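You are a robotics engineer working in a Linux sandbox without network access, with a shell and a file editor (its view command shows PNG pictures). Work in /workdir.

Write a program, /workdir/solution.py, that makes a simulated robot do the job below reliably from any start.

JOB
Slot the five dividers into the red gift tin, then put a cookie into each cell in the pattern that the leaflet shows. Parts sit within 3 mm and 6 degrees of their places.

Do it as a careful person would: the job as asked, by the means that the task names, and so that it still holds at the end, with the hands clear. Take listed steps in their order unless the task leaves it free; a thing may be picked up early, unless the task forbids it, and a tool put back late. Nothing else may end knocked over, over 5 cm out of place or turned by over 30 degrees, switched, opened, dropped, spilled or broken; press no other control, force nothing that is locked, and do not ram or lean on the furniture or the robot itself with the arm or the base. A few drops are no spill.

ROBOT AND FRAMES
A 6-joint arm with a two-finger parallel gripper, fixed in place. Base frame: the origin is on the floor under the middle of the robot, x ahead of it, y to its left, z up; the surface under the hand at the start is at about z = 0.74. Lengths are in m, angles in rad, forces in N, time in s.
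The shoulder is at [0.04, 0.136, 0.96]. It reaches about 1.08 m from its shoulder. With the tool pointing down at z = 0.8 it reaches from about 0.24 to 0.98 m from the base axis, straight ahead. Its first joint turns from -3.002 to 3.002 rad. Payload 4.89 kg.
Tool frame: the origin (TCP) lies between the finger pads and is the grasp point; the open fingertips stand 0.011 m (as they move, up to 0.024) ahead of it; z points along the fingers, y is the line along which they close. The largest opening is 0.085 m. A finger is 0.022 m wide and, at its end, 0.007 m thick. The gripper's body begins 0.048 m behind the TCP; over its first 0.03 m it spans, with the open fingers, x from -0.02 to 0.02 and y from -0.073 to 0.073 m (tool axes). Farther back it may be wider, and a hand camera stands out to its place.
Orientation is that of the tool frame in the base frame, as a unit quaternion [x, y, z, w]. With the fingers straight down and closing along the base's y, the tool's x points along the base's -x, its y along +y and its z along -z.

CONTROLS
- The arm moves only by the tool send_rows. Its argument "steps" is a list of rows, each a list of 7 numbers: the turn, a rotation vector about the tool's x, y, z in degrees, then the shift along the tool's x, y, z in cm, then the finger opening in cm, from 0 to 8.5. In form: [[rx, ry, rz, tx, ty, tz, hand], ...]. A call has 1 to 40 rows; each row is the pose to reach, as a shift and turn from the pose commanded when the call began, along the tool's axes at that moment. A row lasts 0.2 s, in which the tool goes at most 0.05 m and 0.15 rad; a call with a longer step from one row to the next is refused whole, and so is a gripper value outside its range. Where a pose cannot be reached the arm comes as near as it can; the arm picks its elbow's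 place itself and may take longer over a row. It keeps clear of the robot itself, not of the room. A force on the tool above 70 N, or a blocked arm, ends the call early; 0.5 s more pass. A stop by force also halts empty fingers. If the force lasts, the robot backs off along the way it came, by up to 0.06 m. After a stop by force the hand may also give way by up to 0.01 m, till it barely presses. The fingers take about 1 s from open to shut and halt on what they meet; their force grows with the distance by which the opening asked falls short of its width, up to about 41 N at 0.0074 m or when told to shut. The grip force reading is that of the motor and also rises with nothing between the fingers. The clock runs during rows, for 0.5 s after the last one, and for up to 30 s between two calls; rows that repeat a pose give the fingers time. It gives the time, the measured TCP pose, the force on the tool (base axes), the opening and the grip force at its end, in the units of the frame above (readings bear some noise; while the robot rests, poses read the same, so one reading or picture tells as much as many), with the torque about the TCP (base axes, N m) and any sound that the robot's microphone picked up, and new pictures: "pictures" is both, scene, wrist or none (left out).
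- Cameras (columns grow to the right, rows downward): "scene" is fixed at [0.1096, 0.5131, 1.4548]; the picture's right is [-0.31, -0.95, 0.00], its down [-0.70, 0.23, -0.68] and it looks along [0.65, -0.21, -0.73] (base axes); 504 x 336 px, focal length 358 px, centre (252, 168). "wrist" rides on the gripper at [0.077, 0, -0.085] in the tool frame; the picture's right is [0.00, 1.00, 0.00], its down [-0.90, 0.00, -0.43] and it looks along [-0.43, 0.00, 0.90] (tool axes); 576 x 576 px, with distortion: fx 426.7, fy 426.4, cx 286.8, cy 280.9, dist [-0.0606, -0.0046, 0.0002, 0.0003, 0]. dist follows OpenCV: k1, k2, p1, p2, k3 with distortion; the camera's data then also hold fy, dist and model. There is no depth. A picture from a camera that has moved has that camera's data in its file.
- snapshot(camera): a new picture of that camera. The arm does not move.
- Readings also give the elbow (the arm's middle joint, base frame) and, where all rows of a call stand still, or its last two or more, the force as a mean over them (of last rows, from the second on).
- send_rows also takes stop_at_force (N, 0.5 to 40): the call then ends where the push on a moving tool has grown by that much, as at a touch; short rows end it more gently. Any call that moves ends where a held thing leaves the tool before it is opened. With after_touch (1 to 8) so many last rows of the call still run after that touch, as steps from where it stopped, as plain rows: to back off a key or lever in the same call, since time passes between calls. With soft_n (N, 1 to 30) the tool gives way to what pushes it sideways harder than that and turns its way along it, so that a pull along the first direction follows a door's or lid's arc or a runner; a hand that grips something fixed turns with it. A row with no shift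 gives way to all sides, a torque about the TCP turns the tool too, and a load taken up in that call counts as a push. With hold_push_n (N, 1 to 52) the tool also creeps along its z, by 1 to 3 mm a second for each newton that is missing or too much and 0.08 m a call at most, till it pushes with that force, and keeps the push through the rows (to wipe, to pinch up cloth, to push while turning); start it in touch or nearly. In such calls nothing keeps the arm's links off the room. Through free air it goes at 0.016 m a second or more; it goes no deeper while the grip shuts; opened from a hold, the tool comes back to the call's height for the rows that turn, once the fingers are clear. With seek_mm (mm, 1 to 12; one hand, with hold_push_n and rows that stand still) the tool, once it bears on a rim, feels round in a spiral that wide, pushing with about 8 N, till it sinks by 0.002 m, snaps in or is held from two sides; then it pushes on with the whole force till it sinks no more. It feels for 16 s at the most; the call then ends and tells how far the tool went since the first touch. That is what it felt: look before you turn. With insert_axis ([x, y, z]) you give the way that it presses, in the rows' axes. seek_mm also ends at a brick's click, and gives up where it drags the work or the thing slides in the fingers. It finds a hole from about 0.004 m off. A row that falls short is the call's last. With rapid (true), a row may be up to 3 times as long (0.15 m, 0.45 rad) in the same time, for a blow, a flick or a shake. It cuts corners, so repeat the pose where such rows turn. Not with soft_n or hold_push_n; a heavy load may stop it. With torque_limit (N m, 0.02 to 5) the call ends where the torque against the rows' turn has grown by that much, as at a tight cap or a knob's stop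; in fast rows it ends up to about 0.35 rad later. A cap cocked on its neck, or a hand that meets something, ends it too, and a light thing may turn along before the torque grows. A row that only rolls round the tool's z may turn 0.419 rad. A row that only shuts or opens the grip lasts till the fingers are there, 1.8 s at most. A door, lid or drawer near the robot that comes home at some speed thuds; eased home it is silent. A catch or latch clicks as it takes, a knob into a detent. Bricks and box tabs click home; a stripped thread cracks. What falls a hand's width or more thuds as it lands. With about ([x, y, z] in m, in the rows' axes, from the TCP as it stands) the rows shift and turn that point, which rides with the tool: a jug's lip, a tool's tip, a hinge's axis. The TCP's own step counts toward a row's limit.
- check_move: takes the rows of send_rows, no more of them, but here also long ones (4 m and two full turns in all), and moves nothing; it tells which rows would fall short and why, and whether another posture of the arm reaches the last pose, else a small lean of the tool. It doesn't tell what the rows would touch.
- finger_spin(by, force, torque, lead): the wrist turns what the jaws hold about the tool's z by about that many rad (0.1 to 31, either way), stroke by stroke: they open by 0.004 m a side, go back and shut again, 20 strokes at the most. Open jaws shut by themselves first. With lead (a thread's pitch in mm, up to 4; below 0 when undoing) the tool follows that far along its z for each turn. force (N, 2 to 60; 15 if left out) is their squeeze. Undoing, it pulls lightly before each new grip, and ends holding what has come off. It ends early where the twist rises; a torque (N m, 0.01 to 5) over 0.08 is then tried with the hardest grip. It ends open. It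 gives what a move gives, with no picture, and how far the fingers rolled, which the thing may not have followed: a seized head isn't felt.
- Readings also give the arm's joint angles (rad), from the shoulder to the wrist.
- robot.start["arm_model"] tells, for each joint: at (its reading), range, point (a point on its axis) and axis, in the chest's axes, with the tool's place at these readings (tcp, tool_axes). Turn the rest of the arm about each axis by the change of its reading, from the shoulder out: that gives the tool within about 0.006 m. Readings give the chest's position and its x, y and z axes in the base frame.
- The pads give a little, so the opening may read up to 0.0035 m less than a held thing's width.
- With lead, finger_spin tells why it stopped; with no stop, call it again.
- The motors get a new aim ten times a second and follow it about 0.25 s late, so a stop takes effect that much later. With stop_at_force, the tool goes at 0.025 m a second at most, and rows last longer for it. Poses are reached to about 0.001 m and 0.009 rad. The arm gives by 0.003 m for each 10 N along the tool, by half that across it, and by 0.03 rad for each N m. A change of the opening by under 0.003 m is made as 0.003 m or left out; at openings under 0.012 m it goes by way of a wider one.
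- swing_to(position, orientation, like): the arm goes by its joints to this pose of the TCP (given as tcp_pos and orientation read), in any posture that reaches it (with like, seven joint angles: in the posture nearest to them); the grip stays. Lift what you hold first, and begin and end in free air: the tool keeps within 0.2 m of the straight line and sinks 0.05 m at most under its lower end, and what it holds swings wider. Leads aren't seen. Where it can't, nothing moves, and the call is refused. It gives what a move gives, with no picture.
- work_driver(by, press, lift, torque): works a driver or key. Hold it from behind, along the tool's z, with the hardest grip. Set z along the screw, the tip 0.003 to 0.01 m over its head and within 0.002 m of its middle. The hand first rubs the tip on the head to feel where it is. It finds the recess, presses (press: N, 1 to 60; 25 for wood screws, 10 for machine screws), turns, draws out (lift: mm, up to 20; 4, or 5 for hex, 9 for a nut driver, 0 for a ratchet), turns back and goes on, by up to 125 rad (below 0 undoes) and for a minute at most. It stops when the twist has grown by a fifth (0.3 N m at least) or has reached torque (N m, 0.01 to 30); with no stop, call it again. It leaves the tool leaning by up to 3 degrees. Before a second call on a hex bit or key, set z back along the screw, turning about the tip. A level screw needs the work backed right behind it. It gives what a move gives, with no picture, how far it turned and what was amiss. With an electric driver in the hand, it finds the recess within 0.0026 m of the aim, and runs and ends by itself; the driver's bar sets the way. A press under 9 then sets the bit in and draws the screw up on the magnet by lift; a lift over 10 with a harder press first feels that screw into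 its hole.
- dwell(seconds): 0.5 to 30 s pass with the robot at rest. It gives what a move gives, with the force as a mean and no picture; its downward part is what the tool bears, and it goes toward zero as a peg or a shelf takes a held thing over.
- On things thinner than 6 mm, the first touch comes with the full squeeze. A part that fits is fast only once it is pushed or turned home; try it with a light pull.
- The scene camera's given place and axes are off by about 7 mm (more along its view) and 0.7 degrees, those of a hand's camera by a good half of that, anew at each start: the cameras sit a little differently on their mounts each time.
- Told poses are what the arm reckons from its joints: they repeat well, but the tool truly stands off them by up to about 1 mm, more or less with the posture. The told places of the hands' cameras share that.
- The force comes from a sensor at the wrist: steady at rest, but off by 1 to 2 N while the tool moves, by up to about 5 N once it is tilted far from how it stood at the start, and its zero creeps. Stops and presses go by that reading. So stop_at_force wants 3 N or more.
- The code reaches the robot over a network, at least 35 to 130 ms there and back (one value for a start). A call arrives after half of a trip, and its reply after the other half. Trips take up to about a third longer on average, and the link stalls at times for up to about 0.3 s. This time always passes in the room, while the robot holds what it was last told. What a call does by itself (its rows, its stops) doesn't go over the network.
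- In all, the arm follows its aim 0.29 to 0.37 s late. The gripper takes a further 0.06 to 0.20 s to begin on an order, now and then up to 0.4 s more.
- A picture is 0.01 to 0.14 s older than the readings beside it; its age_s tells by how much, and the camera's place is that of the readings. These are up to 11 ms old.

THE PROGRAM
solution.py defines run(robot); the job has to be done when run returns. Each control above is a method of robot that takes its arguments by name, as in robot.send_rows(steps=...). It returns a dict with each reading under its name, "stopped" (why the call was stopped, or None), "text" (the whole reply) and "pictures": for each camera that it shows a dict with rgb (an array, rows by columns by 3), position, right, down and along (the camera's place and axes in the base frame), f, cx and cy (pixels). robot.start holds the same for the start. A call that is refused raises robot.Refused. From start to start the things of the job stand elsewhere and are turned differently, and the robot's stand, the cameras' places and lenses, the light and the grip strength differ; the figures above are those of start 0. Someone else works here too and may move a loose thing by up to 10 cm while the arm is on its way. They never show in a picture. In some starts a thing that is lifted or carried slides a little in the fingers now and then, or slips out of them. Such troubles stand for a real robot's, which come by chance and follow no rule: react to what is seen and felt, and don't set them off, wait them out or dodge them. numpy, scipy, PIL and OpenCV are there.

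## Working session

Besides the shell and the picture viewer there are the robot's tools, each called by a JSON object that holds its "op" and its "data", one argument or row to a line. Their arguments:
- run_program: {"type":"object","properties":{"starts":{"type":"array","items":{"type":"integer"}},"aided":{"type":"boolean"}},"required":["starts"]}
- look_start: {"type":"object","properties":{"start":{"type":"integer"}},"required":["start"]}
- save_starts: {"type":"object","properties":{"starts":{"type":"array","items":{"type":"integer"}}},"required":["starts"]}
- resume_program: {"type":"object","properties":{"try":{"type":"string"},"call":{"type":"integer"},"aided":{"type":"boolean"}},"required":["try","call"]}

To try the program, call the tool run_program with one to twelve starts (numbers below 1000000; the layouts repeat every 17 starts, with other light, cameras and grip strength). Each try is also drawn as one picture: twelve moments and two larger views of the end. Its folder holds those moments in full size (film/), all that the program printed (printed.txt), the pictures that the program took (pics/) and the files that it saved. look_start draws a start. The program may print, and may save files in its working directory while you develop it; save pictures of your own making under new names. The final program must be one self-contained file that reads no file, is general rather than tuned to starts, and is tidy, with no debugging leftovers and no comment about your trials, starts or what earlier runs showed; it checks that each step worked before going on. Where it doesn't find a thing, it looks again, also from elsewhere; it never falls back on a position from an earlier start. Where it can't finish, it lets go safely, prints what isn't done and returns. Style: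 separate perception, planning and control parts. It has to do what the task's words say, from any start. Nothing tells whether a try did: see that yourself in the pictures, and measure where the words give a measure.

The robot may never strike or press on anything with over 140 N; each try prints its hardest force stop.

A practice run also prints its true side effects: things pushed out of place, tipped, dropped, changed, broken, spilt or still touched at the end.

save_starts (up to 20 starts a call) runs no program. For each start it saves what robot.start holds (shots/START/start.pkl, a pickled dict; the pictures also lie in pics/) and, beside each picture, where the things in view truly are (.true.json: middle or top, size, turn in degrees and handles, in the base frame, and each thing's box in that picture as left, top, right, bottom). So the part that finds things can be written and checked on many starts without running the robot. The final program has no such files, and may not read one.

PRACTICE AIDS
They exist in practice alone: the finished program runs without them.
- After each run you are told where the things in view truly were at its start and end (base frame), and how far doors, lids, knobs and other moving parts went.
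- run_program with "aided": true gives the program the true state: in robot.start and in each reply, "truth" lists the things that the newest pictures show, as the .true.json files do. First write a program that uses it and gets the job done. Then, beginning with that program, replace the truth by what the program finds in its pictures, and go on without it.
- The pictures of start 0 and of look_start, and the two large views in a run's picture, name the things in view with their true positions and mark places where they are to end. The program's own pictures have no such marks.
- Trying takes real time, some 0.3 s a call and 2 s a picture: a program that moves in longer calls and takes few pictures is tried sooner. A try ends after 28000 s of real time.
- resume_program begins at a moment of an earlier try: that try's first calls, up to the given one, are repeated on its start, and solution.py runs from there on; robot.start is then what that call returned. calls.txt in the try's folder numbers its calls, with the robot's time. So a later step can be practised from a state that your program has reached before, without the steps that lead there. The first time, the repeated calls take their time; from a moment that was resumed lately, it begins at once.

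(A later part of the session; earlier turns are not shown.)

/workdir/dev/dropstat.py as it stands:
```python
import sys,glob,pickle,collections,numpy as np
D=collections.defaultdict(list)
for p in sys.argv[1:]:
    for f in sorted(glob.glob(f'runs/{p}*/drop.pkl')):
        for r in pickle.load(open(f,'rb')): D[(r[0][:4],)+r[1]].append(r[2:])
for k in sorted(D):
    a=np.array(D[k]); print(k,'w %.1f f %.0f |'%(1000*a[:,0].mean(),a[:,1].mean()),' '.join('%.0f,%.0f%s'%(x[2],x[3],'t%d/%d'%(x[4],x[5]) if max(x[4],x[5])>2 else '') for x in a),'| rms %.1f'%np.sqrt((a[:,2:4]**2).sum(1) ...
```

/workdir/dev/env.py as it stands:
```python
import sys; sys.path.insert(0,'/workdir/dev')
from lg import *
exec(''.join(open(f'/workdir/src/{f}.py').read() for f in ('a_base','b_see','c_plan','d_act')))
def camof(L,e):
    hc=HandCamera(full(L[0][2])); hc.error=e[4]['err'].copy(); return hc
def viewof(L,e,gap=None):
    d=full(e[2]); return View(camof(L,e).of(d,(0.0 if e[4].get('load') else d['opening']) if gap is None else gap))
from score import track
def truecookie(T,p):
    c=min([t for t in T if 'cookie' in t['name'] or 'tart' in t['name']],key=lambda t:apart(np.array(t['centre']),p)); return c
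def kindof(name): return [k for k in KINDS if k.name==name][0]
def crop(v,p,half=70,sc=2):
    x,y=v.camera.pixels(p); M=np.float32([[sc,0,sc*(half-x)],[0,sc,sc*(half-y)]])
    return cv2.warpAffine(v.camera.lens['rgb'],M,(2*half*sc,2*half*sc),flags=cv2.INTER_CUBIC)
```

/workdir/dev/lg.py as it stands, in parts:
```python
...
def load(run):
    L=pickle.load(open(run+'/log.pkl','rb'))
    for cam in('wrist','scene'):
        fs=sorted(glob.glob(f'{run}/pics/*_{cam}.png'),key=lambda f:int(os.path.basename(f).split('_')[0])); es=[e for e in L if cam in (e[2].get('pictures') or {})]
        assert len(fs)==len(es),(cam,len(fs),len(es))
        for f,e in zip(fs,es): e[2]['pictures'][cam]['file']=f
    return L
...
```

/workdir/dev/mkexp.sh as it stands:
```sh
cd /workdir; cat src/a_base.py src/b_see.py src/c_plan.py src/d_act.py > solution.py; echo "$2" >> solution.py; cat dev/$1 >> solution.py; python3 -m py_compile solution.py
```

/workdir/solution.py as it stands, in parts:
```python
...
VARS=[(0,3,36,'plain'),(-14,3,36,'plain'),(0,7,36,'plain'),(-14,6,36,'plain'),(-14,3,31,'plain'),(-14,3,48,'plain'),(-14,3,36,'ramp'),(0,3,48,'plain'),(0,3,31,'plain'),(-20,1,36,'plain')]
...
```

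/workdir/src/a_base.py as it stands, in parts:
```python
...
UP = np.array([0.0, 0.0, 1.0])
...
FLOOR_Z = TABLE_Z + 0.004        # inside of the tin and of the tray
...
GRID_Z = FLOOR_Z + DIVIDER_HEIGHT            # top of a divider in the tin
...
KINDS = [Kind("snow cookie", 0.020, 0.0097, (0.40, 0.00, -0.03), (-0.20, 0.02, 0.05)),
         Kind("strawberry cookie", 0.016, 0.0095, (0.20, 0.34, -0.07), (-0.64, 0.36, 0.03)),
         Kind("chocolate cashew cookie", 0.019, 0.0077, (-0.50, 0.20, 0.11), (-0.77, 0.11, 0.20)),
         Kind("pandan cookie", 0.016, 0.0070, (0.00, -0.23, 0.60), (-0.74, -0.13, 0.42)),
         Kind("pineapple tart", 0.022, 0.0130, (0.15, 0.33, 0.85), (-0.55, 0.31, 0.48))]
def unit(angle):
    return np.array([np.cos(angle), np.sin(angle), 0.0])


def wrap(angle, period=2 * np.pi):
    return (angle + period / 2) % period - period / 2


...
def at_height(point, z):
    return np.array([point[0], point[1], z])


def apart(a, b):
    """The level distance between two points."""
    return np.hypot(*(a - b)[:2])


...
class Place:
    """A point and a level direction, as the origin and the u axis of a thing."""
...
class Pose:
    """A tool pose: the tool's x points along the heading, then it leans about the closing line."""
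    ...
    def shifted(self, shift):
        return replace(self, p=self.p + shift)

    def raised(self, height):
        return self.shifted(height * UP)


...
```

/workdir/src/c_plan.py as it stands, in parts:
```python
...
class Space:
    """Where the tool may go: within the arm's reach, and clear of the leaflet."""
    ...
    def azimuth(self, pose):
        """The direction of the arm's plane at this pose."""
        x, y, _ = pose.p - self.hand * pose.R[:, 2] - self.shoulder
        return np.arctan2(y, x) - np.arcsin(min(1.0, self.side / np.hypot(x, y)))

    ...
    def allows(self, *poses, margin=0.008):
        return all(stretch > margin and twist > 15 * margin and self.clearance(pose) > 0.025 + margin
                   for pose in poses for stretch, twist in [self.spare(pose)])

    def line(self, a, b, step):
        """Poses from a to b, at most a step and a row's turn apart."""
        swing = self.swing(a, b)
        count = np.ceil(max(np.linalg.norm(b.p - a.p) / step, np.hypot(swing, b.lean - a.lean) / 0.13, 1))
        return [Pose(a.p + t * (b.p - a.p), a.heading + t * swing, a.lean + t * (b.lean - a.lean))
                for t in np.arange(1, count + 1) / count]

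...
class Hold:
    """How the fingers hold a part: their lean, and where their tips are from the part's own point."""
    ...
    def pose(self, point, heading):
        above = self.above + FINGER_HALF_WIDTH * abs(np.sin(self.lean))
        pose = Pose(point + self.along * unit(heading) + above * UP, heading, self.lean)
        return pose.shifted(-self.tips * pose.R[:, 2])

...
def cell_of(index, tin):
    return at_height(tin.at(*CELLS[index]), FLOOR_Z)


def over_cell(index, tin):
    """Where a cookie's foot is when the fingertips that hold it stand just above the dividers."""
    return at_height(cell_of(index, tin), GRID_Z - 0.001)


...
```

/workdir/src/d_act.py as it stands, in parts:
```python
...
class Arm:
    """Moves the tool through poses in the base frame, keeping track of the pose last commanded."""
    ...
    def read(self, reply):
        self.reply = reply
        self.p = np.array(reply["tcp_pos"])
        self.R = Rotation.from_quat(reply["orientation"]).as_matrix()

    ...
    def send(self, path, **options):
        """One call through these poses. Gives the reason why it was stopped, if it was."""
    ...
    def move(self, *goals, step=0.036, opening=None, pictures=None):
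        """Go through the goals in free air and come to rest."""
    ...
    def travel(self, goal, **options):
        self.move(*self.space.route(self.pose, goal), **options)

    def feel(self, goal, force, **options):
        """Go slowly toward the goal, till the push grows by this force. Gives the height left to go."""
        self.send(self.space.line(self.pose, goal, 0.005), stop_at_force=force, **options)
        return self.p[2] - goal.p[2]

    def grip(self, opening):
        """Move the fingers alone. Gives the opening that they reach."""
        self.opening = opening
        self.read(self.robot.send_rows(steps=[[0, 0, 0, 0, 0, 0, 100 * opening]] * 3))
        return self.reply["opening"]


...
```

{"op": "run_program", "data": {
  "starts": [0,8,16,3],
  "aided": true
}}

```text
start 0: the program ran to its end; ended at 339 s after 200 calls; force stops 0; side effects: none; picture: runs/021_start0/film.png
truly, at the start (base frame, m): gift tin middle [0.661, 0.398, 0.752], turned 50.0 degrees; long divider middle [0.899, 0.145, 0.761], turned 45.0 degrees; short divider middle [0.803, 0.241, 0.761], turned 45.0 degrees; short divider middle [0.827, 0.217, 0.761], turned 45.0 degrees; short divider middle [0.851, 0.193, 0.761], turned 45.0 degrees; short divider middle [0.875, 0.169, 0.761], turned 45.0 degrees; pineapple tart middle [0.498, 0.551, 0.755], turned -113.0 degrees; pineapple tart middle [0.54, 0.509, 0.755], turned -144.0 degrees; pandan cookie middle [0.576, 0.625, 0.752], turned 53.0 degrees; pandan cookie middle [0.62, 0.582, 0.752], turned 8.0 degrees; chocolate cashew cookie middle [0.422, 0.477, 0.754], turned 106.0 degrees; chocolate cashew cookie middle [0.464, 0.434, 0.754], turned -161.0 degrees; strawberry cookie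 middle [0.537, 0.588, 0.752], turned 78.0 degrees; strawberry cookie middle [0.581, 0.546, 0.752], turned -127.0 degrees; snow cookie middle [0.461, 0.516, 0.754], turned 123.0 degrees; snow cookie middle [0.501, 0.469, 0.754], turned -9.0 degrees
truly, at the end (base frame, m): gift tin middle [0.661, 0.398, 0.752], turned 50.0 degrees; long divider middle [0.899, 0.145, 0.761], turned 45.0 degrees; short divider middle [0.803, 0.241, 0.761], turned 45.0 degrees; short divider middle [0.827, 0.217, 0.761], turned 45.0 degrees; short divider middle [0.851, 0.193, 0.761], turned 45.0 degrees; short divider middle [0.875, 0.169, 0.761], turned 45.0 degrees; pineapple tart middle [0.502, 0.548, 0.755], turned -129.0 degrees; pineapple tart middle [0.538, 0.514, 0.755], turned -150.0 degrees; pandan cookie middle [0.576, 0.625, 0.752], turned 52.0 degrees; pandan cookie middle [0.62, 0.581, 0.752], turned 8.0 degrees; chocolate cashew cookie middle [0.422, 0.477, 0.754], turned 106.0 degrees; chocolate cashew cookie middle [0.465, 0.434, 0.754], turned -161.0 degrees; strawberry cookie middle [0.538, 0.588, 0.752], turned 78.0 degrees; strawberry cookie middle [0.582, 0.546, 0.752], turned -127.0 degrees; snow cookie middle [0.465, 0.514, 0.754], turned 116.0 degrees; snow cookie middle [0.501, 0.471, 0.754], turned -12.0 degrees

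start 8: the program ran to its end; ended at 336 s after 200 calls; force stops 0; side effects: none; picture: runs/021_start8/film.png
truly, at the start (base frame, m): gift tin middle [0.867, 0.425, 0.752], turned -44.0 degrees; long divider middle [0.899, 0.216, 0.761], turned 45.0 degrees; short divider middle [0.802, 0.312, 0.761], turned 45.0 degrees; short divider middle [0.826, 0.288, 0.761], turned 45.0 degrees; short divider middle [0.851, 0.264, 0.761], turned 45.0 degrees; short divider middle [0.875, 0.24, 0.761], turned 45.0 degrees; pineapple tart middle [0.522, 0.546, 0.755], turned -92.0 degrees; pineapple tart middle [0.576, 0.522, 0.755], turned -123.0 degrees; pandan cookie middle [0.567, 0.643, 0.752], turned 74.0 degrees; pandan cookie middle [0.624, 0.619, 0.752], turned 29.0 degrees; chocolate cashew cookie middle [0.478, 0.449, 0.754], turned 127.0 degrees; chocolate cashew cookie middle [0.533, 0.425, 0.754], turned -139.0 degrees; strawberry cookie middle [0.545, 0.594, 0.752], turned 100.0 degrees; strawberry cookie middle [0.601, 0.571, 0.752], turned -106.0 degrees; snow cookie middle [0.5, 0.499, 0.754], turned 144.0 degrees; snow cookie middle [0.555, 0.47, 0.754], turned 13.0 degrees
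truly, at the end (base frame, m): gift tin middle [0.867, 0.425, 0.752], turned -44.0 degrees; long divider middle [0.899, 0.216, 0.761], turned 45.0 degrees; short divider middle [0.802, 0.312, 0.761], turned 45.0 degrees; short divider middle [0.826, 0.288, 0.761], turned 45.0 degrees; short divider middle [0.851, 0.264, 0.761], turned 45.0 degrees; short divider middle [0.875, 0.24, 0.761], turned 45.0 degrees; pineapple tart middle [0.524, 0.544, 0.755], turned -108.0 degrees; pineapple tart middle [0.571, 0.526, 0.755], turned -131.0 degrees; pandan cookie middle [0.567, 0.643, 0.752], turned 74.0 degrees; pandan cookie middle [0.624, 0.619, 0.752], turned 29.0 degrees; chocolate cashew cookie middle [0.478, 0.449, 0.754], turned 127.0 degrees; chocolate cashew cookie middle [0.533, 0.425, 0.754], turned -139.0 degrees; strawberry cookie middle [0.545, 0.594, 0.752], turned 100.0 degrees; strawberry cookie middle [0.601, 0.571, 0.752], turned -106.0 degrees; snow cookie middle [0.499, 0.5, 0.754], turned 138.0 degrees; snow cookie middle [0.556, 0.47, 0.754], turned 26.0 degrees

start 16: the program crashed; ended at 204 s after 119 calls; force stops 0; side effects: none; picture: runs/021_start16/film.png
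truly, at the start (base frame, m): gift tin middle [0.878, 0.431, 0.752], turned 137.0 degrees; long divider middle [1.005, 0.11, 0.761], turned 45.0 degrees; short divider middle [0.909, 0.206, 0.761], turned 45.0 degrees; short divider middle [0.933, 0.182, 0.761], turned 45.0 degrees; short divider middle [0.957, 0.158, 0.761], turned 45.0 degrees; short divider middle [0.981, 0.134, 0.761], turned 45.0 degrees; pineapple tart middle [0.605, 0.49, 0.755], turned -111.0 degrees; pineapple tart middle [0.649, 0.45, 0.755], turned -142.0 degrees; pandan cookie middle [0.68, 0.567, 0.752], turned 55.0 degrees; pandan cookie middle [0.726, 0.525, 0.752], turned 10.0 degrees; chocolate cashew cookie middle [0.532, 0.413, 0.754], turned 108.0 degrees; chocolate cashew cookie middle [0.576, 0.372, 0.754], turned -158.0 degrees; strawberry cookie middle [0.643, 0.528, 0.752], turned 80.0 degrees; strawberry cookie middle [0.688, 0.488, 0.752], turned -125.0 degrees; snow cookie middle [0.57, 0.453, 0.754], turned 125.0 degrees; snow cookie middle [0.611, 0.408, 0.754], turned -7.0 degrees
truly, at the end (base frame, m): gift tin middle [0.878, 0.431, 0.752], turned 137.0 degrees; long divider middle [1.005, 0.11, 0.761], turned 45.0 degrees; short divider middle [0.909, 0.206, 0.761], turned 45.0 degrees; short divider middle [0.933, 0.182, 0.761], turned 45.0 degrees; short divider middle [0.957, 0.158, 0.761], turned 45.0 degrees; short divider middle [0.981, 0.134, 0.761], turned 45.0 degrees; pineapple tart middle [0.605, 0.493, 0.755], turned -139.0 degrees; pineapple tart middle [0.648, 0.452, 0.755], turned -146.0 degrees; pandan cookie middle [0.681, 0.568, 0.752], turned 54.0 degrees; pandan cookie middle [0.726, 0.526, 0.752], turned 9.0 degrees; chocolate cashew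 cookie middle [0.531, 0.416, 0.754], turned 107.0 degrees; chocolate cashew cookie middle [0.574, 0.374, 0.754], turned -159.0 degrees; strawberry cookie middle [0.644, 0.53, 0.752], turned 80.0 degrees; strawberry cookie middle [0.688, 0.489, 0.752], turned -126.0 degrees; snow cookie middle [0.569, 0.453, 0.754], turned 119.0 degrees; snow cookie middle [0.61, 0.41, 0.754], turned -7.0 degrees
Traceback (most recent call last):
  File "solution.py", line 1166, in run
    arm.move(put,step=0.01); a=true(name,home)
    ~~~~~~~~^^^^^^^^^^^^^^^
  File "solution.py", line 815, in move
    raise Setback(self.reply["stopped"])
<run_path>.Setback: stopped in row 4: the held thing left the tool; the commanded pose is now the measured one

start 3: the program crashed; ended at 275 s after 169 calls; force stops 0; side effects: none; picture: runs/021_start3/film.png
truly, at the start (base frame, m): gift tin middle [0.742, 0.383, 0.752], turned -120.0 degrees; long divider middle [1.005, 0.181, 0.761], turned 45.0 degrees; short divider middle [0.909, 0.277, 0.761], turned 45.0 degrees; short divider middle [0.933, 0.253, 0.761], turned 45.0 degrees; short divider middle [0.957, 0.229, 0.761], turned 45.0 degrees; short divider middle [0.981, 0.205, 0.761], turned 45.0 degrees; pineapple tart middle [0.584, 0.555, 0.755], turned -117.0 degrees; pineapple tart middle [0.623, 0.51, 0.755], turned -147.0 degrees; pandan cookie middle [0.666, 0.624, 0.752], turned 49.0 degrees; pandan cookie middle [0.707, 0.578, 0.752], turned 4.0 degrees; chocolate cashew cookie middle [0.503, 0.485, 0.754], turned 102.0 degrees; chocolate cashew cookie middle [0.543, 0.44, 0.754], turned -164.0 degrees; strawberry cookie middle [0.625, 0.589, 0.752], turned 75.0 degrees; strawberry cookie middle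 [0.667, 0.544, 0.752], turned -131.0 degrees; snow cookie middle [0.545, 0.521, 0.754], turned 120.0 degrees; snow cookie middle [0.582, 0.472, 0.754], turned -12.0 degrees
truly, at the end (base frame, m): gift tin middle [0.742, 0.383, 0.752], turned -120.0 degrees; long divider middle [1.005, 0.181, 0.761], turned 45.0 degrees; short divider middle [0.909, 0.277, 0.761], turned 45.0 degrees; short divider middle [0.933, 0.253, 0.761], turned 45.0 degrees; short divider middle [0.957, 0.229, 0.761], turned 45.0 degrees; short divider middle [0.981, 0.205, 0.761], turned 45.0 degrees; pineapple tart middle [0.589, 0.553, 0.755], turned -128.0 degrees; pineapple tart middle [0.63, 0.504, 0.755], turned -144.0 degrees; pandan cookie middle [0.666, 0.624, 0.752], turned 50.0 degrees; pandan cookie middle [0.708, 0.579, 0.752], turned 5.0 degrees; chocolate cashew cookie middle [0.506, 0.483, 0.754], turned 103.0 degrees; chocolate cashew cookie middle [0.546, 0.438, 0.754], turned -163.0 degrees; strawberry cookie middle [0.626, 0.588, 0.752], turned 75.0 degrees; strawberry cookie middle [0.668, 0.545, 0.752], turned -130.0 degrees; snow cookie middle [0.544, 0.522, 0.754], turned 95.0 degrees; snow cookie middle [0.58, 0.473, 0.754], turned -16.0 degrees
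Traceback (most recent call last):
  File "solution.py", line 1166, in run
    arm.move(put,step=0.01); a=true(name,home)
    ~~~~~~~~^^^^^^^^^^^^^^^
  File "solution.py", line 815, in move
    raise Setback(self.reply["stopped"])
<run_path>.Setback: stopped in row 4: the held thing left the tool; the commanded pose is now the measured one
```

```bash
cd /workdir && python3 dev/dropstat.py 021
```

```text
('pine', -20, 1, 36, 'plain') w 29.3 f 5 | -0,5 -0,-5 -1,-4 -0,-2 0,4 -3,7 -0,3 -0,-7 | rms 5.1
('pine', -14, 3, 31, 'plain') w 29.4 f 6 | -0,-6 -0,6 0,3 1,1 0,-4 0,1t3/0 -2,1 1,-8 | rms 4.6
('pine', -14, 3, 36, 'plain') w 29.5 f 7 | 2,1 -0,3 -1,-4 -0,-4 -0,-6 -2,-8 -0,7 -1,2 | rms 5.2
('pine', -14, 3, 36, 'ramp') w 29.4 f 6 | 0,-4 -1,6 -1,-7 -0,-1 -1,-6 -2,6 -1,-7 0,0 | rms 5.2
('pine', -14, 3, 48, 'plain') w 29.5 f 6 | -2,-6 -1,-4 1,-4 0,0 -1,5 -0,-6 -2,-6 0,-4 | rms 4.9
('pine', -14, 6, 36, 'plain') w 29.2 f 6 | -0,2 0,0 0,6 0,-5 0,5 1,7 0,6 5,-2 | rms 5.3
('pine', 0, 3, 31, 'plain') w 29.3 f 5 | -1,1 1,-0 0,0 -0,-1 0,0 0,0 0,1 0,0 | rms 0.7
('pine', 0, 3, 36, 'plain') w 29.6 f 7 | 0,0 -1,-1 -0,-2 0,0 1,1 0,0 -1,-3 1,2 | rms 1.7
('pine', 0, 3, 48, 'plain') w 29.1 f 5 | 0,0 0,0 0,0 -1,3 0,0 0,0 2,-3 0,0 | rms 1.7
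('pine', 0, 7, 36, 'plain') w 29.5 f 6 | 0,0 -1,-1 0,0 0,0 0,0 0,0 -0,-6 0,0 | rms 2.1
('snow', -20, 1, 36, 'plain') w 29.5 f 7 | -0,4 -0,-2 -0,-1 0,-1 0,0 | rms 2.0
('snow', -14, 3, 31, 'plain') w 29.4 f 7 | 0,0 0,0 0,-1 -0,1 -0,4 | rms 1.8
('snow', -14, 3, 36, 'plain') w 29.5 f 6 | -0,3 0,-1 0,1 -1,-2 0,0 0,1 0,0 | rms 1.6
('snow', -14, 3, 36, 'ramp') w 29.2 f 7 | -1,0 1,1 0,2 -1,-1 -0,-1 | rms 1.4
('snow', -14, 3, 48, 'plain') w 29.6 f 7 | -0,1 0,0 -0,-1 1,3 0,0 | rms 1.7
('snow', -14, 6, 36, 'plain') w 29.2 f 6 | -0,1 -1,0 1,5 4,0 4,0 | rms 3.4
('snow', 0, 3, 31, 'plain') w 29.5 f 5 | 0,0 -1,0 0,0 1,-1 0,0 | rms 0.6
('snow', 0, 3, 36, 'plain') w 29.3 f 6 | 0,0 0,0 0,0 0,0 0,0 0,0 -1,1 | rms 0.4
('snow', 0, 3, 48, 'plain') w 29.2 f 7 | 0,-1 0,0 -1,-1 0,0 0,0 | rms 0.8
('snow', 0, 7, 36, 'plain') w 29.4 f 7 | 0,0 -0,-1 0,0 0,0 0,0 1,1 -1,0 | rms 0.8
```

```bash
cd /workdir && cat > dev/exp_drop.py <<'E'

def run(robot):
    import pickle
    sp=Space(robot.start); arm=Arm(robot,sp); T0=robot.start['truth']; out=[]
    homes=[(t['name'],np.array(t['centre'])) for t in T0 if any(n in t['name'] for n in NAMES)]*REP
    def true(name,p):
        return min([t for t in arm.reply['truth'] if t['name']==name],key=lambda t:apart(np.array(t['centre']),p))
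    rng=np.random.default_rng(int(1e6*robot.start['tcp_pos'][0]))
    arm.opening=0.042
    try:
      for name,home in homes:
        for var in VARS:
          try:
            lean,lean2,above,along,free,mode=var
            c=at_height(true(name,home)['centre'],FLOOR_Z); hold=Hold(np.radians(lean),along/1000,above/1000,0.022)
            h=sp.azimuth(Pose(c,0))+np.pi+rng.uniform(-.4,.4)
            take=hold.pose(c,h)
            if apart(arm.p,c)>0.03: arm.travel(take.raised(0.03),opening=0.042)
            else: arm.move(take.raised(0.03),opening=0.042)
            arm.move(take,step=0.008); w=arm.grip(0.027); f=arm.reply['finger_force']
            put=Hold(np.radians(lean2),along/1000,above/1000,0.022).pose(at_height(home,GRID_Z+0.002-above/1000),h)
            arm.move(take.raised(0.01),put,step=0.01); a=true(name,home)
            if mode=='plain': arm.grip(free/1000)
            elif mode=='up':
                arm.opening=free/1000; arm.move(put.raised(0.03),step=0.006)
            elif mode=='regrip': arm.grip(0.030); arm.grip(free/1000)
            b=true(name,home); d=(np.array(b['centre'])-a['centre'])*1000
            out.append((name,var,w,f,d@unit(h),d@unit(h+np.pi/2),a['tilt'],b['tilt'],b['centre'][2]))
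          except Setback as s: print(name,var,'lost')
    finally: pickle.dump(out,open('drop.pkl','wb'))
E
sh dev/mkexp.sh exp_drop.py "NAMES=['pine'];REP=2;VARS=[(0,-14,3,0,36,'plain'),(-14,0,3,0,36,'plain'),(14,14,3,0,36,'plain'),(-5,-5,3,0,36,'plain'),(-9,-9,3,0,36,'plain'),(-14,-14,3,5,36,'plain'),(-14,-14,3,-5,36,'plain'),(-14,-14,8,0,36,'plain'),(-14,-14,3,0,36,'up'),(0,0,3,0,30,'plain'),(0,0,10,0,30,'plain')]"
```

```text
(no output)
```

{"op": "run_program", "data": {
  "starts": [0,8,16,3],
  "aided": true
}}

```text
start 0: the program ran to its end; ended at 375 s after 220 calls; force stops 0; side effects: none; picture: runs/022_start0/film.png
truly, at the start (base frame, m): gift tin middle [0.661, 0.398, 0.752], turned 50.0 degrees; long divider middle [0.899, 0.145, 0.761], turned 45.0 degrees; short divider middle [0.803, 0.241, 0.761], turned 45.0 degrees; short divider middle [0.827, 0.217, 0.761], turned 45.0 degrees; short divider middle [0.851, 0.193, 0.761], turned 45.0 degrees; short divider middle [0.875, 0.169, 0.761], turned 45.0 degrees; pineapple tart middle [0.498, 0.551, 0.755], turned -113.0 degrees; pineapple tart middle [0.54, 0.509, 0.755], turned -144.0 degrees; pandan cookie middle [0.576, 0.625, 0.752], turned 53.0 degrees; pandan cookie middle [0.62, 0.582, 0.752], turned 8.0 degrees; chocolate cashew cookie middle [0.422, 0.477, 0.754], turned 106.0 degrees; chocolate cashew cookie middle [0.464, 0.434, 0.754], turned -161.0 degrees; strawberry cookie middle [0.537, 0.588, 0.752], turned 78.0 degrees; strawberry cookie middle [0.581, 0.546, 0.752], turned -127.0 degrees; snow cookie middle [0.461, 0.516, 0.754], turned 123.0 degrees; snow cookie middle [0.501, 0.469, 0.754], turned -9.0 degrees
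truly, at the end (base frame, m): gift tin middle [0.661, 0.398, 0.752], turned 50.0 degrees; long divider middle [0.899, 0.145, 0.761], turned 45.0 degrees; pineapple tart middle [0.496, 0.551, 0.755], turned -136.0 degrees; pineapple tart middle [0.539, 0.509, 0.755], turned -162.0 degrees; pandan cookie middle [0.576, 0.625, 0.752], turned 53.0 degrees; pandan cookie middle [0.62, 0.582, 0.752], turned 8.0 degrees; chocolate cashew cookie middle [0.422, 0.477, 0.754], turned 106.0 degrees; chocolate cashew cookie middle [0.464, 0.434, 0.754], turned -161.0 degrees; strawberry cookie middle [0.537, 0.588, 0.752], turned 78.0 degrees; strawberry cookie middle [0.581, 0.546, 0.752], turned -127.0 degrees; snow cookie middle [0.461, 0.516, 0.754], turned 123.0 degrees; snow cookie middle [0.501, 0.469, 0.754], turned -9.0 degrees; cookie sheet middle [0.52, 0.529, 0.744], turned -46.0 degrees; knobbed lid middle [0.448, 0.716, 0.753], turned -45.0 degrees; dimpled insert middle [0.334, 0.603, 0.75], turned -45.0 degrees; leaflet middle [0.964, 0.536, 0.873], turned -43.0 degrees

start 8: the program ran to its end; ended at 376 s after 220 calls; force stops 0; side effects: gt tart broken; picture: runs/022_start8/film.png
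truly, at the start (base frame, m): gift tin middle [0.867, 0.425, 0.752], turned -44.0 degrees; long divider middle [0.899, 0.216, 0.761], turned 45.0 degrees; short divider middle [0.802, 0.312, 0.761], turned 45.0 degrees; short divider middle [0.826, 0.288, 0.761], turned 45.0 degrees; short divider middle [0.851, 0.264, 0.761], turned 45.0 degrees; short divider middle [0.875, 0.24, 0.761], turned 45.0 degrees; pineapple tart middle [0.522, 0.546, 0.755], turned -92.0 degrees; pineapple tart middle [0.576, 0.522, 0.755], turned -123.0 degrees; pandan cookie middle [0.567, 0.643, 0.752], turned 74.0 degrees; pandan cookie middle [0.624, 0.619, 0.752], turned 29.0 degrees; chocolate cashew cookie middle [0.478, 0.449, 0.754], turned 127.0 degrees; chocolate cashew cookie middle [0.533, 0.425, 0.754], turned -139.0 degrees; strawberry cookie middle [0.545, 0.594, 0.752], turned 100.0 degrees; strawberry cookie middle [0.601, 0.571, 0.752], turned -106.0 degrees; snow cookie middle [0.5, 0.499, 0.754], turned 144.0 degrees; snow cookie middle [0.555, 0.47, 0.754], turned 13.0 degrees
truly, at the end (base frame, m): gift tin middle [0.867, 0.425, 0.752], turned -44.0 degrees; long divider middle [0.899, 0.216, 0.761], turned 45.0 degrees; short divider middle [0.802, 0.312, 0.761], turned 45.0 degrees; short divider middle [0.826, 0.288, 0.761], turned 45.0 degrees; short divider middle [0.851, 0.264, 0.761], turned 45.0 degrees; short divider middle [0.875, 0.24, 0.761], turned 45.0 degrees; pineapple tart middle [0.582, 0.506, 0.758], turned -147.0 degrees; pineapple tart middle [7.601, 0.604, -59.989], turned -130.0 degrees; pandan cookie middle [0.569, 0.643, 0.752], turned 74.0 degrees; pandan cookie middle [0.626, 0.618, 0.752], turned 29.0 degrees; chocolate cashew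 cookie middle [0.478, 0.45, 0.754], turned 127.0 degrees; chocolate cashew cookie middle [0.534, 0.425, 0.754], turned -139.0 degrees; strawberry cookie middle [0.547, 0.595, 0.752], turned 99.0 degrees; strawberry cookie middle [0.603, 0.571, 0.752], turned -106.0 degrees; snow cookie middle [0.501, 0.5, 0.754], turned 144.0 degrees; snow cookie middle [0.556, 0.47, 0.754], turned 12.0 degrees

start 16: the program ran to its end; ended at 374 s after 219 calls; force stops 0; side effects: gt tart is still touched; picture: runs/022_start16/film.png
truly, at the start (base frame, m): gift tin middle [0.878, 0.431, 0.752], turned 137.0 degrees; long divider middle [1.005, 0.11, 0.761], turned 45.0 degrees; short divider middle [0.909, 0.206, 0.761], turned 45.0 degrees; short divider middle [0.933, 0.182, 0.761], turned 45.0 degrees; short divider middle [0.957, 0.158, 0.761], turned 45.0 degrees; short divider middle [0.981, 0.134, 0.761], turned 45.0 degrees; pineapple tart middle [0.605, 0.49, 0.755], turned -111.0 degrees; pineapple tart middle [0.649, 0.45, 0.755], turned -142.0 degrees; pandan cookie middle [0.68, 0.567, 0.752], turned 55.0 degrees; pandan cookie middle [0.726, 0.525, 0.752], turned 10.0 degrees; chocolate cashew cookie middle [0.532, 0.413, 0.754], turned 108.0 degrees; chocolate cashew cookie middle [0.576, 0.372, 0.754], turned -158.0 degrees; strawberry cookie middle [0.643, 0.528, 0.752], turned 80.0 degrees; strawberry cookie middle [0.688, 0.488, 0.752], turned -125.0 degrees; snow cookie middle [0.57, 0.453, 0.754], turned 125.0 degrees; snow cookie middle [0.611, 0.408, 0.754], turned -7.0 degrees
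truly, at the end (base frame, m): gift tin middle [0.878, 0.431, 0.752], turned 137.0 degrees; long divider middle [1.005, 0.11, 0.761], turned 45.0 degrees; short divider middle [0.909, 0.206, 0.761], turned 45.0 degrees; short divider middle [0.933, 0.182, 0.761], turned 45.0 degrees; short divider middle [0.957, 0.158, 0.761], turned 45.0 degrees; short divider middle [0.981, 0.134, 0.761], turned 45.0 degrees; pineapple tart middle [0.605, 0.491, 0.755], turned -116.0 degrees; pineapple tart middle [0.649, 0.45, 0.776], turned -139.0 degrees; pandan cookie middle [0.726, 0.525, 0.752], turned 10.0 degrees; chocolate cashew cookie middle [0.532, 0.413, 0.754], turned 108.0 degrees; chocolate cashew cookie middle [0.576, 0.372, 0.754], turned -158.0 degrees; strawberry cookie middle [0.643, 0.528, 0.752], turned 80.0 degrees; strawberry cookie middle [0.688, 0.488, 0.752], turned -125.0 degrees; snow cookie middle [0.57, 0.453, 0.754], turned 125.0 degrees; snow cookie middle [0.611, 0.408, 0.754], turned -7.0 degrees; cookie sheet middle [0.628, 0.469, 0.744], turned -44.0 degrees
pineapple tart (-14, -14, 8, 0, 36, 'plain') lost

start 3: the program ran to its end; ended at 365 s after 219 calls; force stops 0; side effects: gt tart broken; picture: runs/022_start3/film.png
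truly, at the start (base frame, m): gift tin middle [0.742, 0.383, 0.752], turned -120.0 degrees; long divider middle [1.005, 0.181, 0.761], turned 45.0 degrees; short divider middle [0.909, 0.277, 0.761], turned 45.0 degrees; short divider middle [0.933, 0.253, 0.761], turned 45.0 degrees; short divider middle [0.957, 0.229, 0.761], turned 45.0 degrees; short divider middle [0.981, 0.205, 0.761], turned 45.0 degrees; pineapple tart middle [0.584, 0.555, 0.755], turned -117.0 degrees; pineapple tart middle [0.623, 0.51, 0.755], turned -147.0 degrees; pandan cookie middle [0.666, 0.624, 0.752], turned 49.0 degrees; pandan cookie middle [0.707, 0.578, 0.752], turned 4.0 degrees; chocolate cashew cookie middle [0.503, 0.485, 0.754], turned 102.0 degrees; chocolate cashew cookie middle [0.543, 0.44, 0.754], turned -164.0 degrees; strawberry cookie middle [0.625, 0.589, 0.752], turned 75.0 degrees; strawberry cookie middle [0.667, 0.544, 0.752], turned -131.0 degrees; snow cookie middle [0.545, 0.521, 0.754], turned 120.0 degrees; snow cookie middle [0.582, 0.472, 0.754], turned -12.0 degrees
truly, at the end (base frame, m): gift tin middle [0.742, 0.383, 0.752], turned -120.0 degrees; long divider middle [1.005, 0.181, 0.761], turned 45.0 degrees; short divider middle [0.909, 0.277, 0.761], turned 45.0 degrees; short divider middle [0.933, 0.253, 0.761], turned 45.0 degrees; short divider middle [0.957, 0.229, 0.761], turned 45.0 degrees; short divider middle [0.981, 0.205, 0.761], turned 45.0 degrees; pineapple tart middle [0.622, 0.51, 0.758], turned -146.0 degrees; pineapple tart middle [7.707, 0.569, -59.989], turned -154.0 degrees; pandan cookie middle [0.658, 0.636, 0.752], turned 48.0 degrees; pandan cookie middle [0.699, 0.59, 0.752], turned 3.0 degrees; chocolate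 cashew cookie middle [0.494, 0.5, 0.754], turned 102.0 degrees; chocolate cashew cookie middle [0.533, 0.454, 0.754], turned -165.0 degrees; strawberry cookie middle [0.617, 0.602, 0.752], turned 74.0 degrees; strawberry cookie middle [0.658, 0.557, 0.752], turned -131.0 degrees; snow cookie middle [0.536, 0.536, 0.754], turned 119.0 degrees; snow cookie middle [0.572, 0.486, 0.754], turned -13.0 degrees
pineapple tart (0, 0, 10, 0, 30, 'plain') lost
```

```bash
cd /workdir && python3 dev/dropstat.py 022 | sed 's/t1[0-9]\/0//g'
```

```text
('pine', -14, -14, 3, -5, 36, 'plain') w 29.2 f 5 | -1,4 0,4 -0,-1 0,-3 0,-3 0,-3 -1,6 0,0 0,-2 0,0 -0,2 0,0t48/48 -0,6 -2,1 -0,-3 0,0t126/126 | rms 3.1
('pine', -14, -14, 3, 0, 36, 'up') w 29.2 f 5 | 0,-6 1,-6 -2,-7 -1,-6 -1,5 -1,-1 -1,-8 -1,-5 -1,-6 0,-1 -1,-4 0,0t51/51 -1,-7 -1,-3 -2,7 0,0t127/127 | rms 5.3
('pine', -14, -14, 3, 5, 36, 'plain') w 29.4 f 6 | -1,-2 -4,-2 1,-6 0,-2 -1,5 -2,-5 0,0 -1,7 -1,7 -1,-1 0,-1 0,0t81/81 0,0 0,-7 0,5 9,27t156/73 | rms 8.4
('pine', -14, -14, 8, 0, 36, 'plain') w 27.7 f 2 | 0,1 0,0 2,-2 0,-1 6,0 0,0 -0,-1 -0,-1 0,0 2,1 -6,-28t49/65 0,0 0,0 1,-2 0,0t122/122 | rms 7.6
('pine', -14, 0, 3, 0, 36, 'plain') w 29.5 f 6 | 5,0 7,-1 4,-1 5,-1 4,1 5,-0 5,1 6,2 5,-2 6,4 5,-2 3,-4 5,2 6,-1 6,1 4,-2t14/1 | rms 5.4
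('pine', -9, -9, 3, 0, 36, 'plain') w 29.4 f 6 | -0,-4 0,0 -1,3 0,-6 0,0 0,0 0,-3 0,2 1,-2 1,-1 0,-1 -10,27t2/108 0,-2 0,-1 -0,-5 6,1t162/157 | rms 7.9
('pine', -5, -5, 3, 0, 36, 'plain') w 29.2 f 5 | -0,-1 0,-3 0,0 1,-2 1,3 -1,2 0,2 0,0 2,2 -1,2 -0,-1 0,0 -0,-1 1,-1 0,0 -2,19t136/162 | rms 5.1
('pine', 0, -14, 3, 0, 36, 'plain') w 29.3 f 5 | -6,-4 -5,4 -5,-6 -4,2 -5,-3 -5,-3 -5,3 -5,4 -5,-3 -5,-4 -5,-7 -4,2 -5,-3 -5,-2 -5,-3 -4,-1 | rms 6.2
('pine', 0, 0, 3, 0, 30, 'plain') w 29.1 f 5 | -0,-1 -1,-1 0,0 0,0 0,1 0,0 1,-0 0,0 -1,1 1,0 0,0 -0,4t50/42 0,0 0,0 0,0 0,0t67/67 | rms 1.1
('pine', 0, 0, 10, 0, 30, 'plain') w 28.7 f 4 | -0,2 0,-1 0,-2 -0,-1 0,0 0,0 -1,-2 0,0 -1,0 0,0 0,0 0,-1 0,0 0,0 0,0t104/104 | rms 1.2
('pine', 14, 14, 3, 0, 36, 'plain') w 29.4 f 6 | 2,0 -1,-2 2,2 2,-1 0,-4 -0,-6 1,5 1,7 -0,6 0,0 1,-2 0,0 1,-8 1,6 1,7 12,35t2/135 | rms 10.3
```

```bash
cd /workdir && python3 - <<'E'
import pickle,numpy as np
for s in (8,3):
    R=pickle.load(open(f'runs/022_start{s}/drop.pkl','rb'))
    for i,r in enumerate(R):
        if i>=32: print(s,i,r[1],'w %.1f f %.1f d %.0f %.0f t %d %d z %.3f'%(1000*r[2],*r[3:]))
E
ls runs/022_start8/film
```

```text
8 32 (0, 0, 10, 0, 30, 'plain') w 27.9 f 0.9 d 0 0 t 0 0 z 0.755
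8 33 (0, -14, 3, 0, 36, 'plain') w 28.9 f 3.3 d -4 -1 t 14 0 z 0.760
8 34 (-14, 0, 3, 0, 36, 'plain') w 29.3 f 3.5 d 4 -2 t 14 1 z 0.760
8 35 (14, 14, 3, 0, 36, 'plain') w 29.3 f 6.3 d 12 35 t 2 135 z 0.757
8 36 (-5, -5, 3, 0, 36, 'plain') w 27.9 f 1.6 d -2 19 t 136 162 z 0.755
8 37 (-9, -9, 3, 0, 36, 'plain') w 29.6 f 5.5 d 6 1 t 162 157 z 0.761
8 38 (-14, -14, 3, 5, 36, 'plain') w 28.9 f 3.4 d 9 27 t 156 73 z 0.760
8 39 (-14, -14, 3, -5, 36, 'plain') w 27.2 f 0.3 d 0 0 t 126 126 z 0.757
8 40 (-14, -14, 8, 0, 36, 'plain') w 27.2 f 0.0 d 0 0 t 122 122 z 0.757
8 41 (-14, -14, 3, 0, 36, 'up') w 28.3 f 3.0 d 0 0 t 127 127 z 0.757
8 42 (0, 0, 3, 0, 30, 'plain') w 28.3 f 2.7 d 0 0 t 67 67 z 0.760
8 43 (0, 0, 10, 0, 30, 'plain') w 27.6 f 0.0 d 0 0 t 104 104 z 0.758
3 32 (0, 0, 10, 0, 30, 'plain') w 28.3 f 4.2 d 0 0 t 0 0 z 0.755
3 33 (0, -14, 3, 0, 36, 'plain') w 29.6 f 5.6 d -4 2 t 14 0 z 0.761
3 34 (-14, 0, 3, 0, 36, 'plain') w 28.8 f 4.9 d 3 -4 t 14 0 z 0.761
3 35 (14, 14, 3, 0, 36, 'plain') w 29.6 f 5.2 d 0 0 t 0 0 z 0.761
3 36 (-5, -5, 3, 0, 36, 'plain') w 29.2 f 4.5 d 0 0 t 0 0 z 0.761
3 37 (-9, -9, 3, 0, 36, 'plain') w 28.8 f 3.8 d -10 27 t 2 108 z 0.758
3 38 (-14, -14, 3, 5, 36, 'plain') w 27.3 f 1.0 d 0 0 t 81 81 z 0.759
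3 39 (-14, -14, 3, -5, 36, 'plain') w 28.3 f 3.4 d 0 0 t 48 48 z 0.759
3 40 (-14, -14, 8, 0, 36, 'plain') w 27.3 f 0.0 d -6 -28 t 49 65 z 0.760
3 41 (-14, -14, 3, 0, 36, 'up') w 27.3 f 2.3 d 0 0 t 51 51 z 0.759
3 42 (0, 0, 3, 0, 30, 'plain') w 27.9 f 4.7 d -0 4 t 50 42 z 0.765
00_0s.png
01_24s.png
02_40s.png
03_66s.png
04_92s.png
05_117s.png
06_139s.png
07_174s.png
08_217s.png
09_269s.png
10_317s.png
11_376s.png
```

View /workdir/runs/022_start8/film.png

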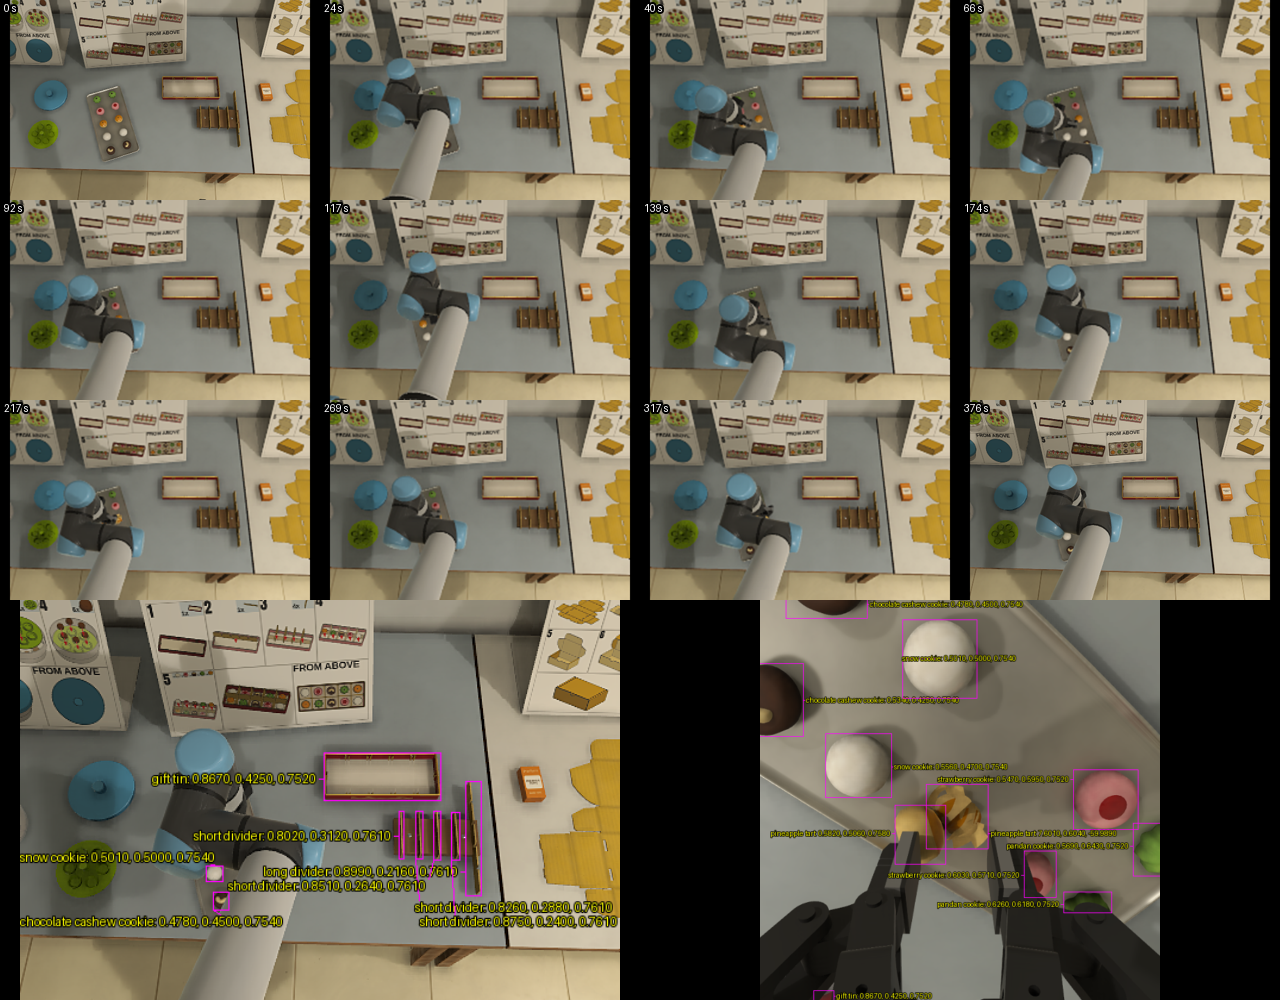

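```bash
cd /workdir && python3 - <<'E'
import pickle,numpy as np
for s in (8,3):
    R=pickle.load(open(f'runs/022_start{s}/drop.pkl','rb'))
    for i,r in enumerate(R):
        if 8<=i<=32 and (r[1][4]==30 or r[1][2]==8 or i in(11,22)): print(s,i,r[1],'w %.1f f %.1f d %.0f %.0f t %d %d z %.3f'%(1000*r[2],*r[3:]))
E
python3 -c "
import cv2,glob,numpy as np
ims=[cv2.imread(f) for s in (8,3) for f in sorted(glob.glob(f'runs/022_start{s}/film/*'))[7:11]]
print(ims[0].shape); cv2.imwrite('v/a.png',np.vstack([np.hstack(ims[:4]),np.hstack(ims[4:])]))"
```

```text
8 9 (0, 0, 3, 0, 30, 'plain') w 29.6 f 6.3 d 0 0 t 0 0 z 0.784
8 10 (0, 0, 10, 0, 30, 'plain') w 27.9 f 3.2 d 0 -1 t 0 0 z 0.755
8 11 (0, -14, 3, 0, 36, 'plain') w 28.9 f 4.5 d -5 -2 t 14 0 z 0.755
8 18 (-14, -14, 8, 0, 36, 'plain') w 27.6 f 0.1 d 0 0 t 0 0 z 0.755
8 20 (0, 0, 3, 0, 30, 'plain') w 28.9 f 3.8 d 0 0 t 1 0 z 0.760
8 21 (0, 0, 10, 0, 30, 'plain') w 30.0 f 4.5 d 0 0 t 0 0 z 0.782
8 22 (0, -14, 3, 0, 36, 'plain') w 29.3 f 4.7 d -5 -3 t 14 0 z 0.755
8 29 (-14, -14, 8, 0, 36, 'plain') w 27.9 f 1.2 d 1 -2 t 0 0 z 0.755
8 31 (0, 0, 3, 0, 30, 'plain') w 29.6 f 7.1 d 0 0 t 0 0 z 0.783
8 32 (0, 0, 10, 0, 30, 'plain') w 27.9 f 0.9 d 0 0 t 0 0 z 0.755
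3 9 (0, 0, 3, 0, 30, 'plain') w 28.8 f 4.4 d -1 1 t 0 0 z 0.755
3 10 (0, 0, 10, 0, 30, 'plain') w 28.3 f 3.5 d -1 0 t 1 0 z 0.755
3 11 (0, -14, 3, 0, 36, 'plain') w 29.2 f 4.2 d -5 -4 t 14 0 z 0.755
3 18 (-14, -14, 8, 0, 36, 'plain') w 20.8 f 0.0 d 0 0 t 0 0 z 0.755
3 20 (0, 0, 3, 0, 30, 'plain') w 28.8 f 3.9 d 1 0 t 0 0 z 0.761
3 21 (0, 0, 10, 0, 30, 'plain') w 29.6 f 5.0 d 0 0 t 0 0 z 0.784
3 22 (0, -14, 3, 0, 36, 'plain') w 28.8 f 4.5 d -5 -7 t 15 0 z 0.755
3 29 (-14, -14, 8, 0, 36, 'plain') w 27.9 f 1.9 d 2 1 t 0 0 z 0.755
3 31 (0, 0, 3, 0, 30, 'plain') w 29.6 f 4.8 d 0 0 t 0 0 z 0.784
3 32 (0, 0, 10, 0, 30, 'plain') w 28.3 f 4.2 d 0 0 t 0 0 z 0.755
(400, 640, 3)
```

```bash
cd /workdir && python3 - <<'E'
exec(open('/workdir/dev/env.py').read())
for s in (2,16):
    L=load(f'runs/020_start{s}')
    i=[i for i,e in enumerate(L) if e[3].startswith('fill')][0]; print(s,i-1,L[i-1][3],L[i-1][4]['tin'],L[i-1][2]['tcp_pos'])
E
cat > dev/exp_nudge.py <<'E'

def run(robot):
    import pickle
    sp=Space(robot.start) if 'arm_model' in robot.start else None
    arm=Arm(robot,sp); out=[]; tin=Place(np.array(TIN[0]),TIN[1])
    arm.move(Pose(at_height(arm.p,0.95)-0.15*at_height(arm.p,0),arm.pose.heading),opening=0.042,pictures='both')
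    def true(name,p):
        return min([t for t in arm.reply['truth'] if t['name']==name],key=lambda t:apart(np.array(t['centre']),p))
    rng=np.random.default_rng(SEED)
    try:
      for name,idx in JOBS:
        kind=[k for k in KINDS if name in k.name][0]; name=kind.name
        c=at_height(true(name,np.zeros(3))['centre'],FLOOR_Z); hold=Hold(0,0,0.003,0.022); mid=cell_of(idx,tin)
        h0=sp.azimuth(Pose(mid,0))+np.pi; h=h0+wrap(tin.angle-h0,np.pi/2)
        take=hold.pose(c,h); arm.travel(take.raised(0.03),opening=0.042,pictures='wrist')
        take=hold.pose(at_height(true(name,c)['centre'],FLOOR_Z),h); arm.move(take.raised(0.03)); arm.feel(take,5); arm.grip(0.027)
        put=hold.pose(over_cell(idx,tin),h); arm.travel(put.raised(0.012)); arm.move(put,step=0.006,pictures='wrist'); arm.grip(0.036)
        sign=1
        for var in VARS*REP:
            lean,opening,axis,rise=var
            a=true(name,mid); p=at_height(a['centre'],FLOOR_Z)
            ax=unit(h+(np.pi/2 if axis=='y' else 0)); off=(p-mid)@ax
            way=-off*ax if abs(off)>0.0028 else (rng.choice([-1,1])*0.005-off)*ax
            play=0.0205-0.001-(opening/2000+0.007); Y=unit(h+np.pi/2); X=unit(h)
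            at=mid+np.clip((p-mid)@X,-0.006,0.006)*X+np.clip((p-mid)@Y,-play,play)*Y
            H=Hold(np.radians(lean),0,0,0.0235 if opening<5 else 0.023)
            top=H.pose(at+kind.height*UP,h)
            if not sp.allows(top,margin=0.002): continue
            arm.move(top.raised(0.018),opening=opening/1000); arm.move(top.raised(0.002),step=0.008); f0=np.array(arm.reply['wrist_force'])
            st=arm.send(sp.line(arm.pose,top.raised(-0.010),0.001),stop_at_force=3); f1=np.array(arm.reply['wrist_force'])-f0
            z=arm.p[2]-top.p[2]; b=true(name,mid); tin0=true('gift tin',mid)['centre']
            start=arm.pose.raised(rise/1000)
            st2=arm.send([start]+sp.line(start,start.shifted(way),0.001),stop_at_force=6); f2=np.array(arm.reply['wrist_force'])-f0; m=true(name,mid)
            arm.move(arm.pose.raised(0.03),step=0.01); e=true(name,mid); u=way/np.linalg.norm(way); d=(np.array(e['centre'])-p)*1000
            print(name[:4],var,'off %.0f ask %.0f got %.0f side %.0f | z %.1f'%(off*1000,1000*np.linalg.norm(way),d@u,np.cross(u,d)[2],z*1000),'T' if st else '-','S' if st2 else '-',f1.round(0),f2.round(0),'tilt',b['tilt'],m['tilt'],e['tilt'],'tin %.0f'%(1000*apart(np.array(tin0),np.array(true('gift tin',mid)['centre']))))
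    finally: pass
E
python3 -c "
import pickle; L=pickle.load(open('/workdir/runs/020_start2/log.pkl','rb')); print(L[0][2].keys()); print(L[20][2].keys())"
```

```text
2 68 slot_in/press_home/move (array([0.735 , 0.4081, 0.7625]), np.float64(0.8806609579088449)) [0.7785, 0.4575, 0.8283]
16 65 slot_in/move (array([0.8795, 0.4311, 0.7625]), np.float64(2.3843798173114226)) [0.8161, 0.4604, 0.8445]
dict_keys(['stopped', 'time_s', 'tcp_pos', 'orientation', 'wrist_force', 'torque', 'opening', 'finger_force', 'joint angles', 'elbow', 'chest position', 'chest axes', 'truth', 'pictures', 'arm_model'])
dict_keys(['stopped', 'time_s', 'tcp_pos', 'orientation', 'wrist_force', 'mean force', 'torque', 'opening', 'finger_force', 'joint angles', 'elbow', "joints allow a turn about the tool's z of", 'chest position', 'chest axes', 'truth', 'pictures'])
```

```bash
cd /workdir && cat > dev/mknudge.py <<'E'
import sys,pickle,subprocess,numpy as np
run,rest=sys.argv[1],sys.argv[2]
L=pickle.load(open(f'runs/{run}/log.pkl','rb')); i=[i for i,e in enumerate(L) if e[3].startswith('fill')][0]
m={k:(np.array(v).tolist() if not isinstance(v,str) else v) for k,v in L[0][2]['arm_model'].items()}
t=L[i+3][4]['tin']
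subprocess.run(['sh','dev/mkexp.sh','exp_nudge.py',f"MODEL={m!r};TIN={(t[0].tolist(),float(t[1]))!r};{rest}"]); print(i-1)
E
sed -i "s/sp=Space(robot.start) if 'arm_model' in robot.start else None/sp=Space(dict(robot.start,arm_model={k:np.array(v) for k,v in MODEL.items()}))/" dev/exp_nudge.py
python3 dev/mknudge.py 020_start2 "SEED=1;REP=2;JOBS=[('pine',5),('snow',0),('pand',6)];VARS=[(0,18,'y',0),(0,18,'y',0),(-14,18,'y',0),(-14,18,'y',0),(0,0,'y',0),(0,0,'x',0),(0,18,'x',0),(-14,18,'x',0)]"
```

```text
68
```

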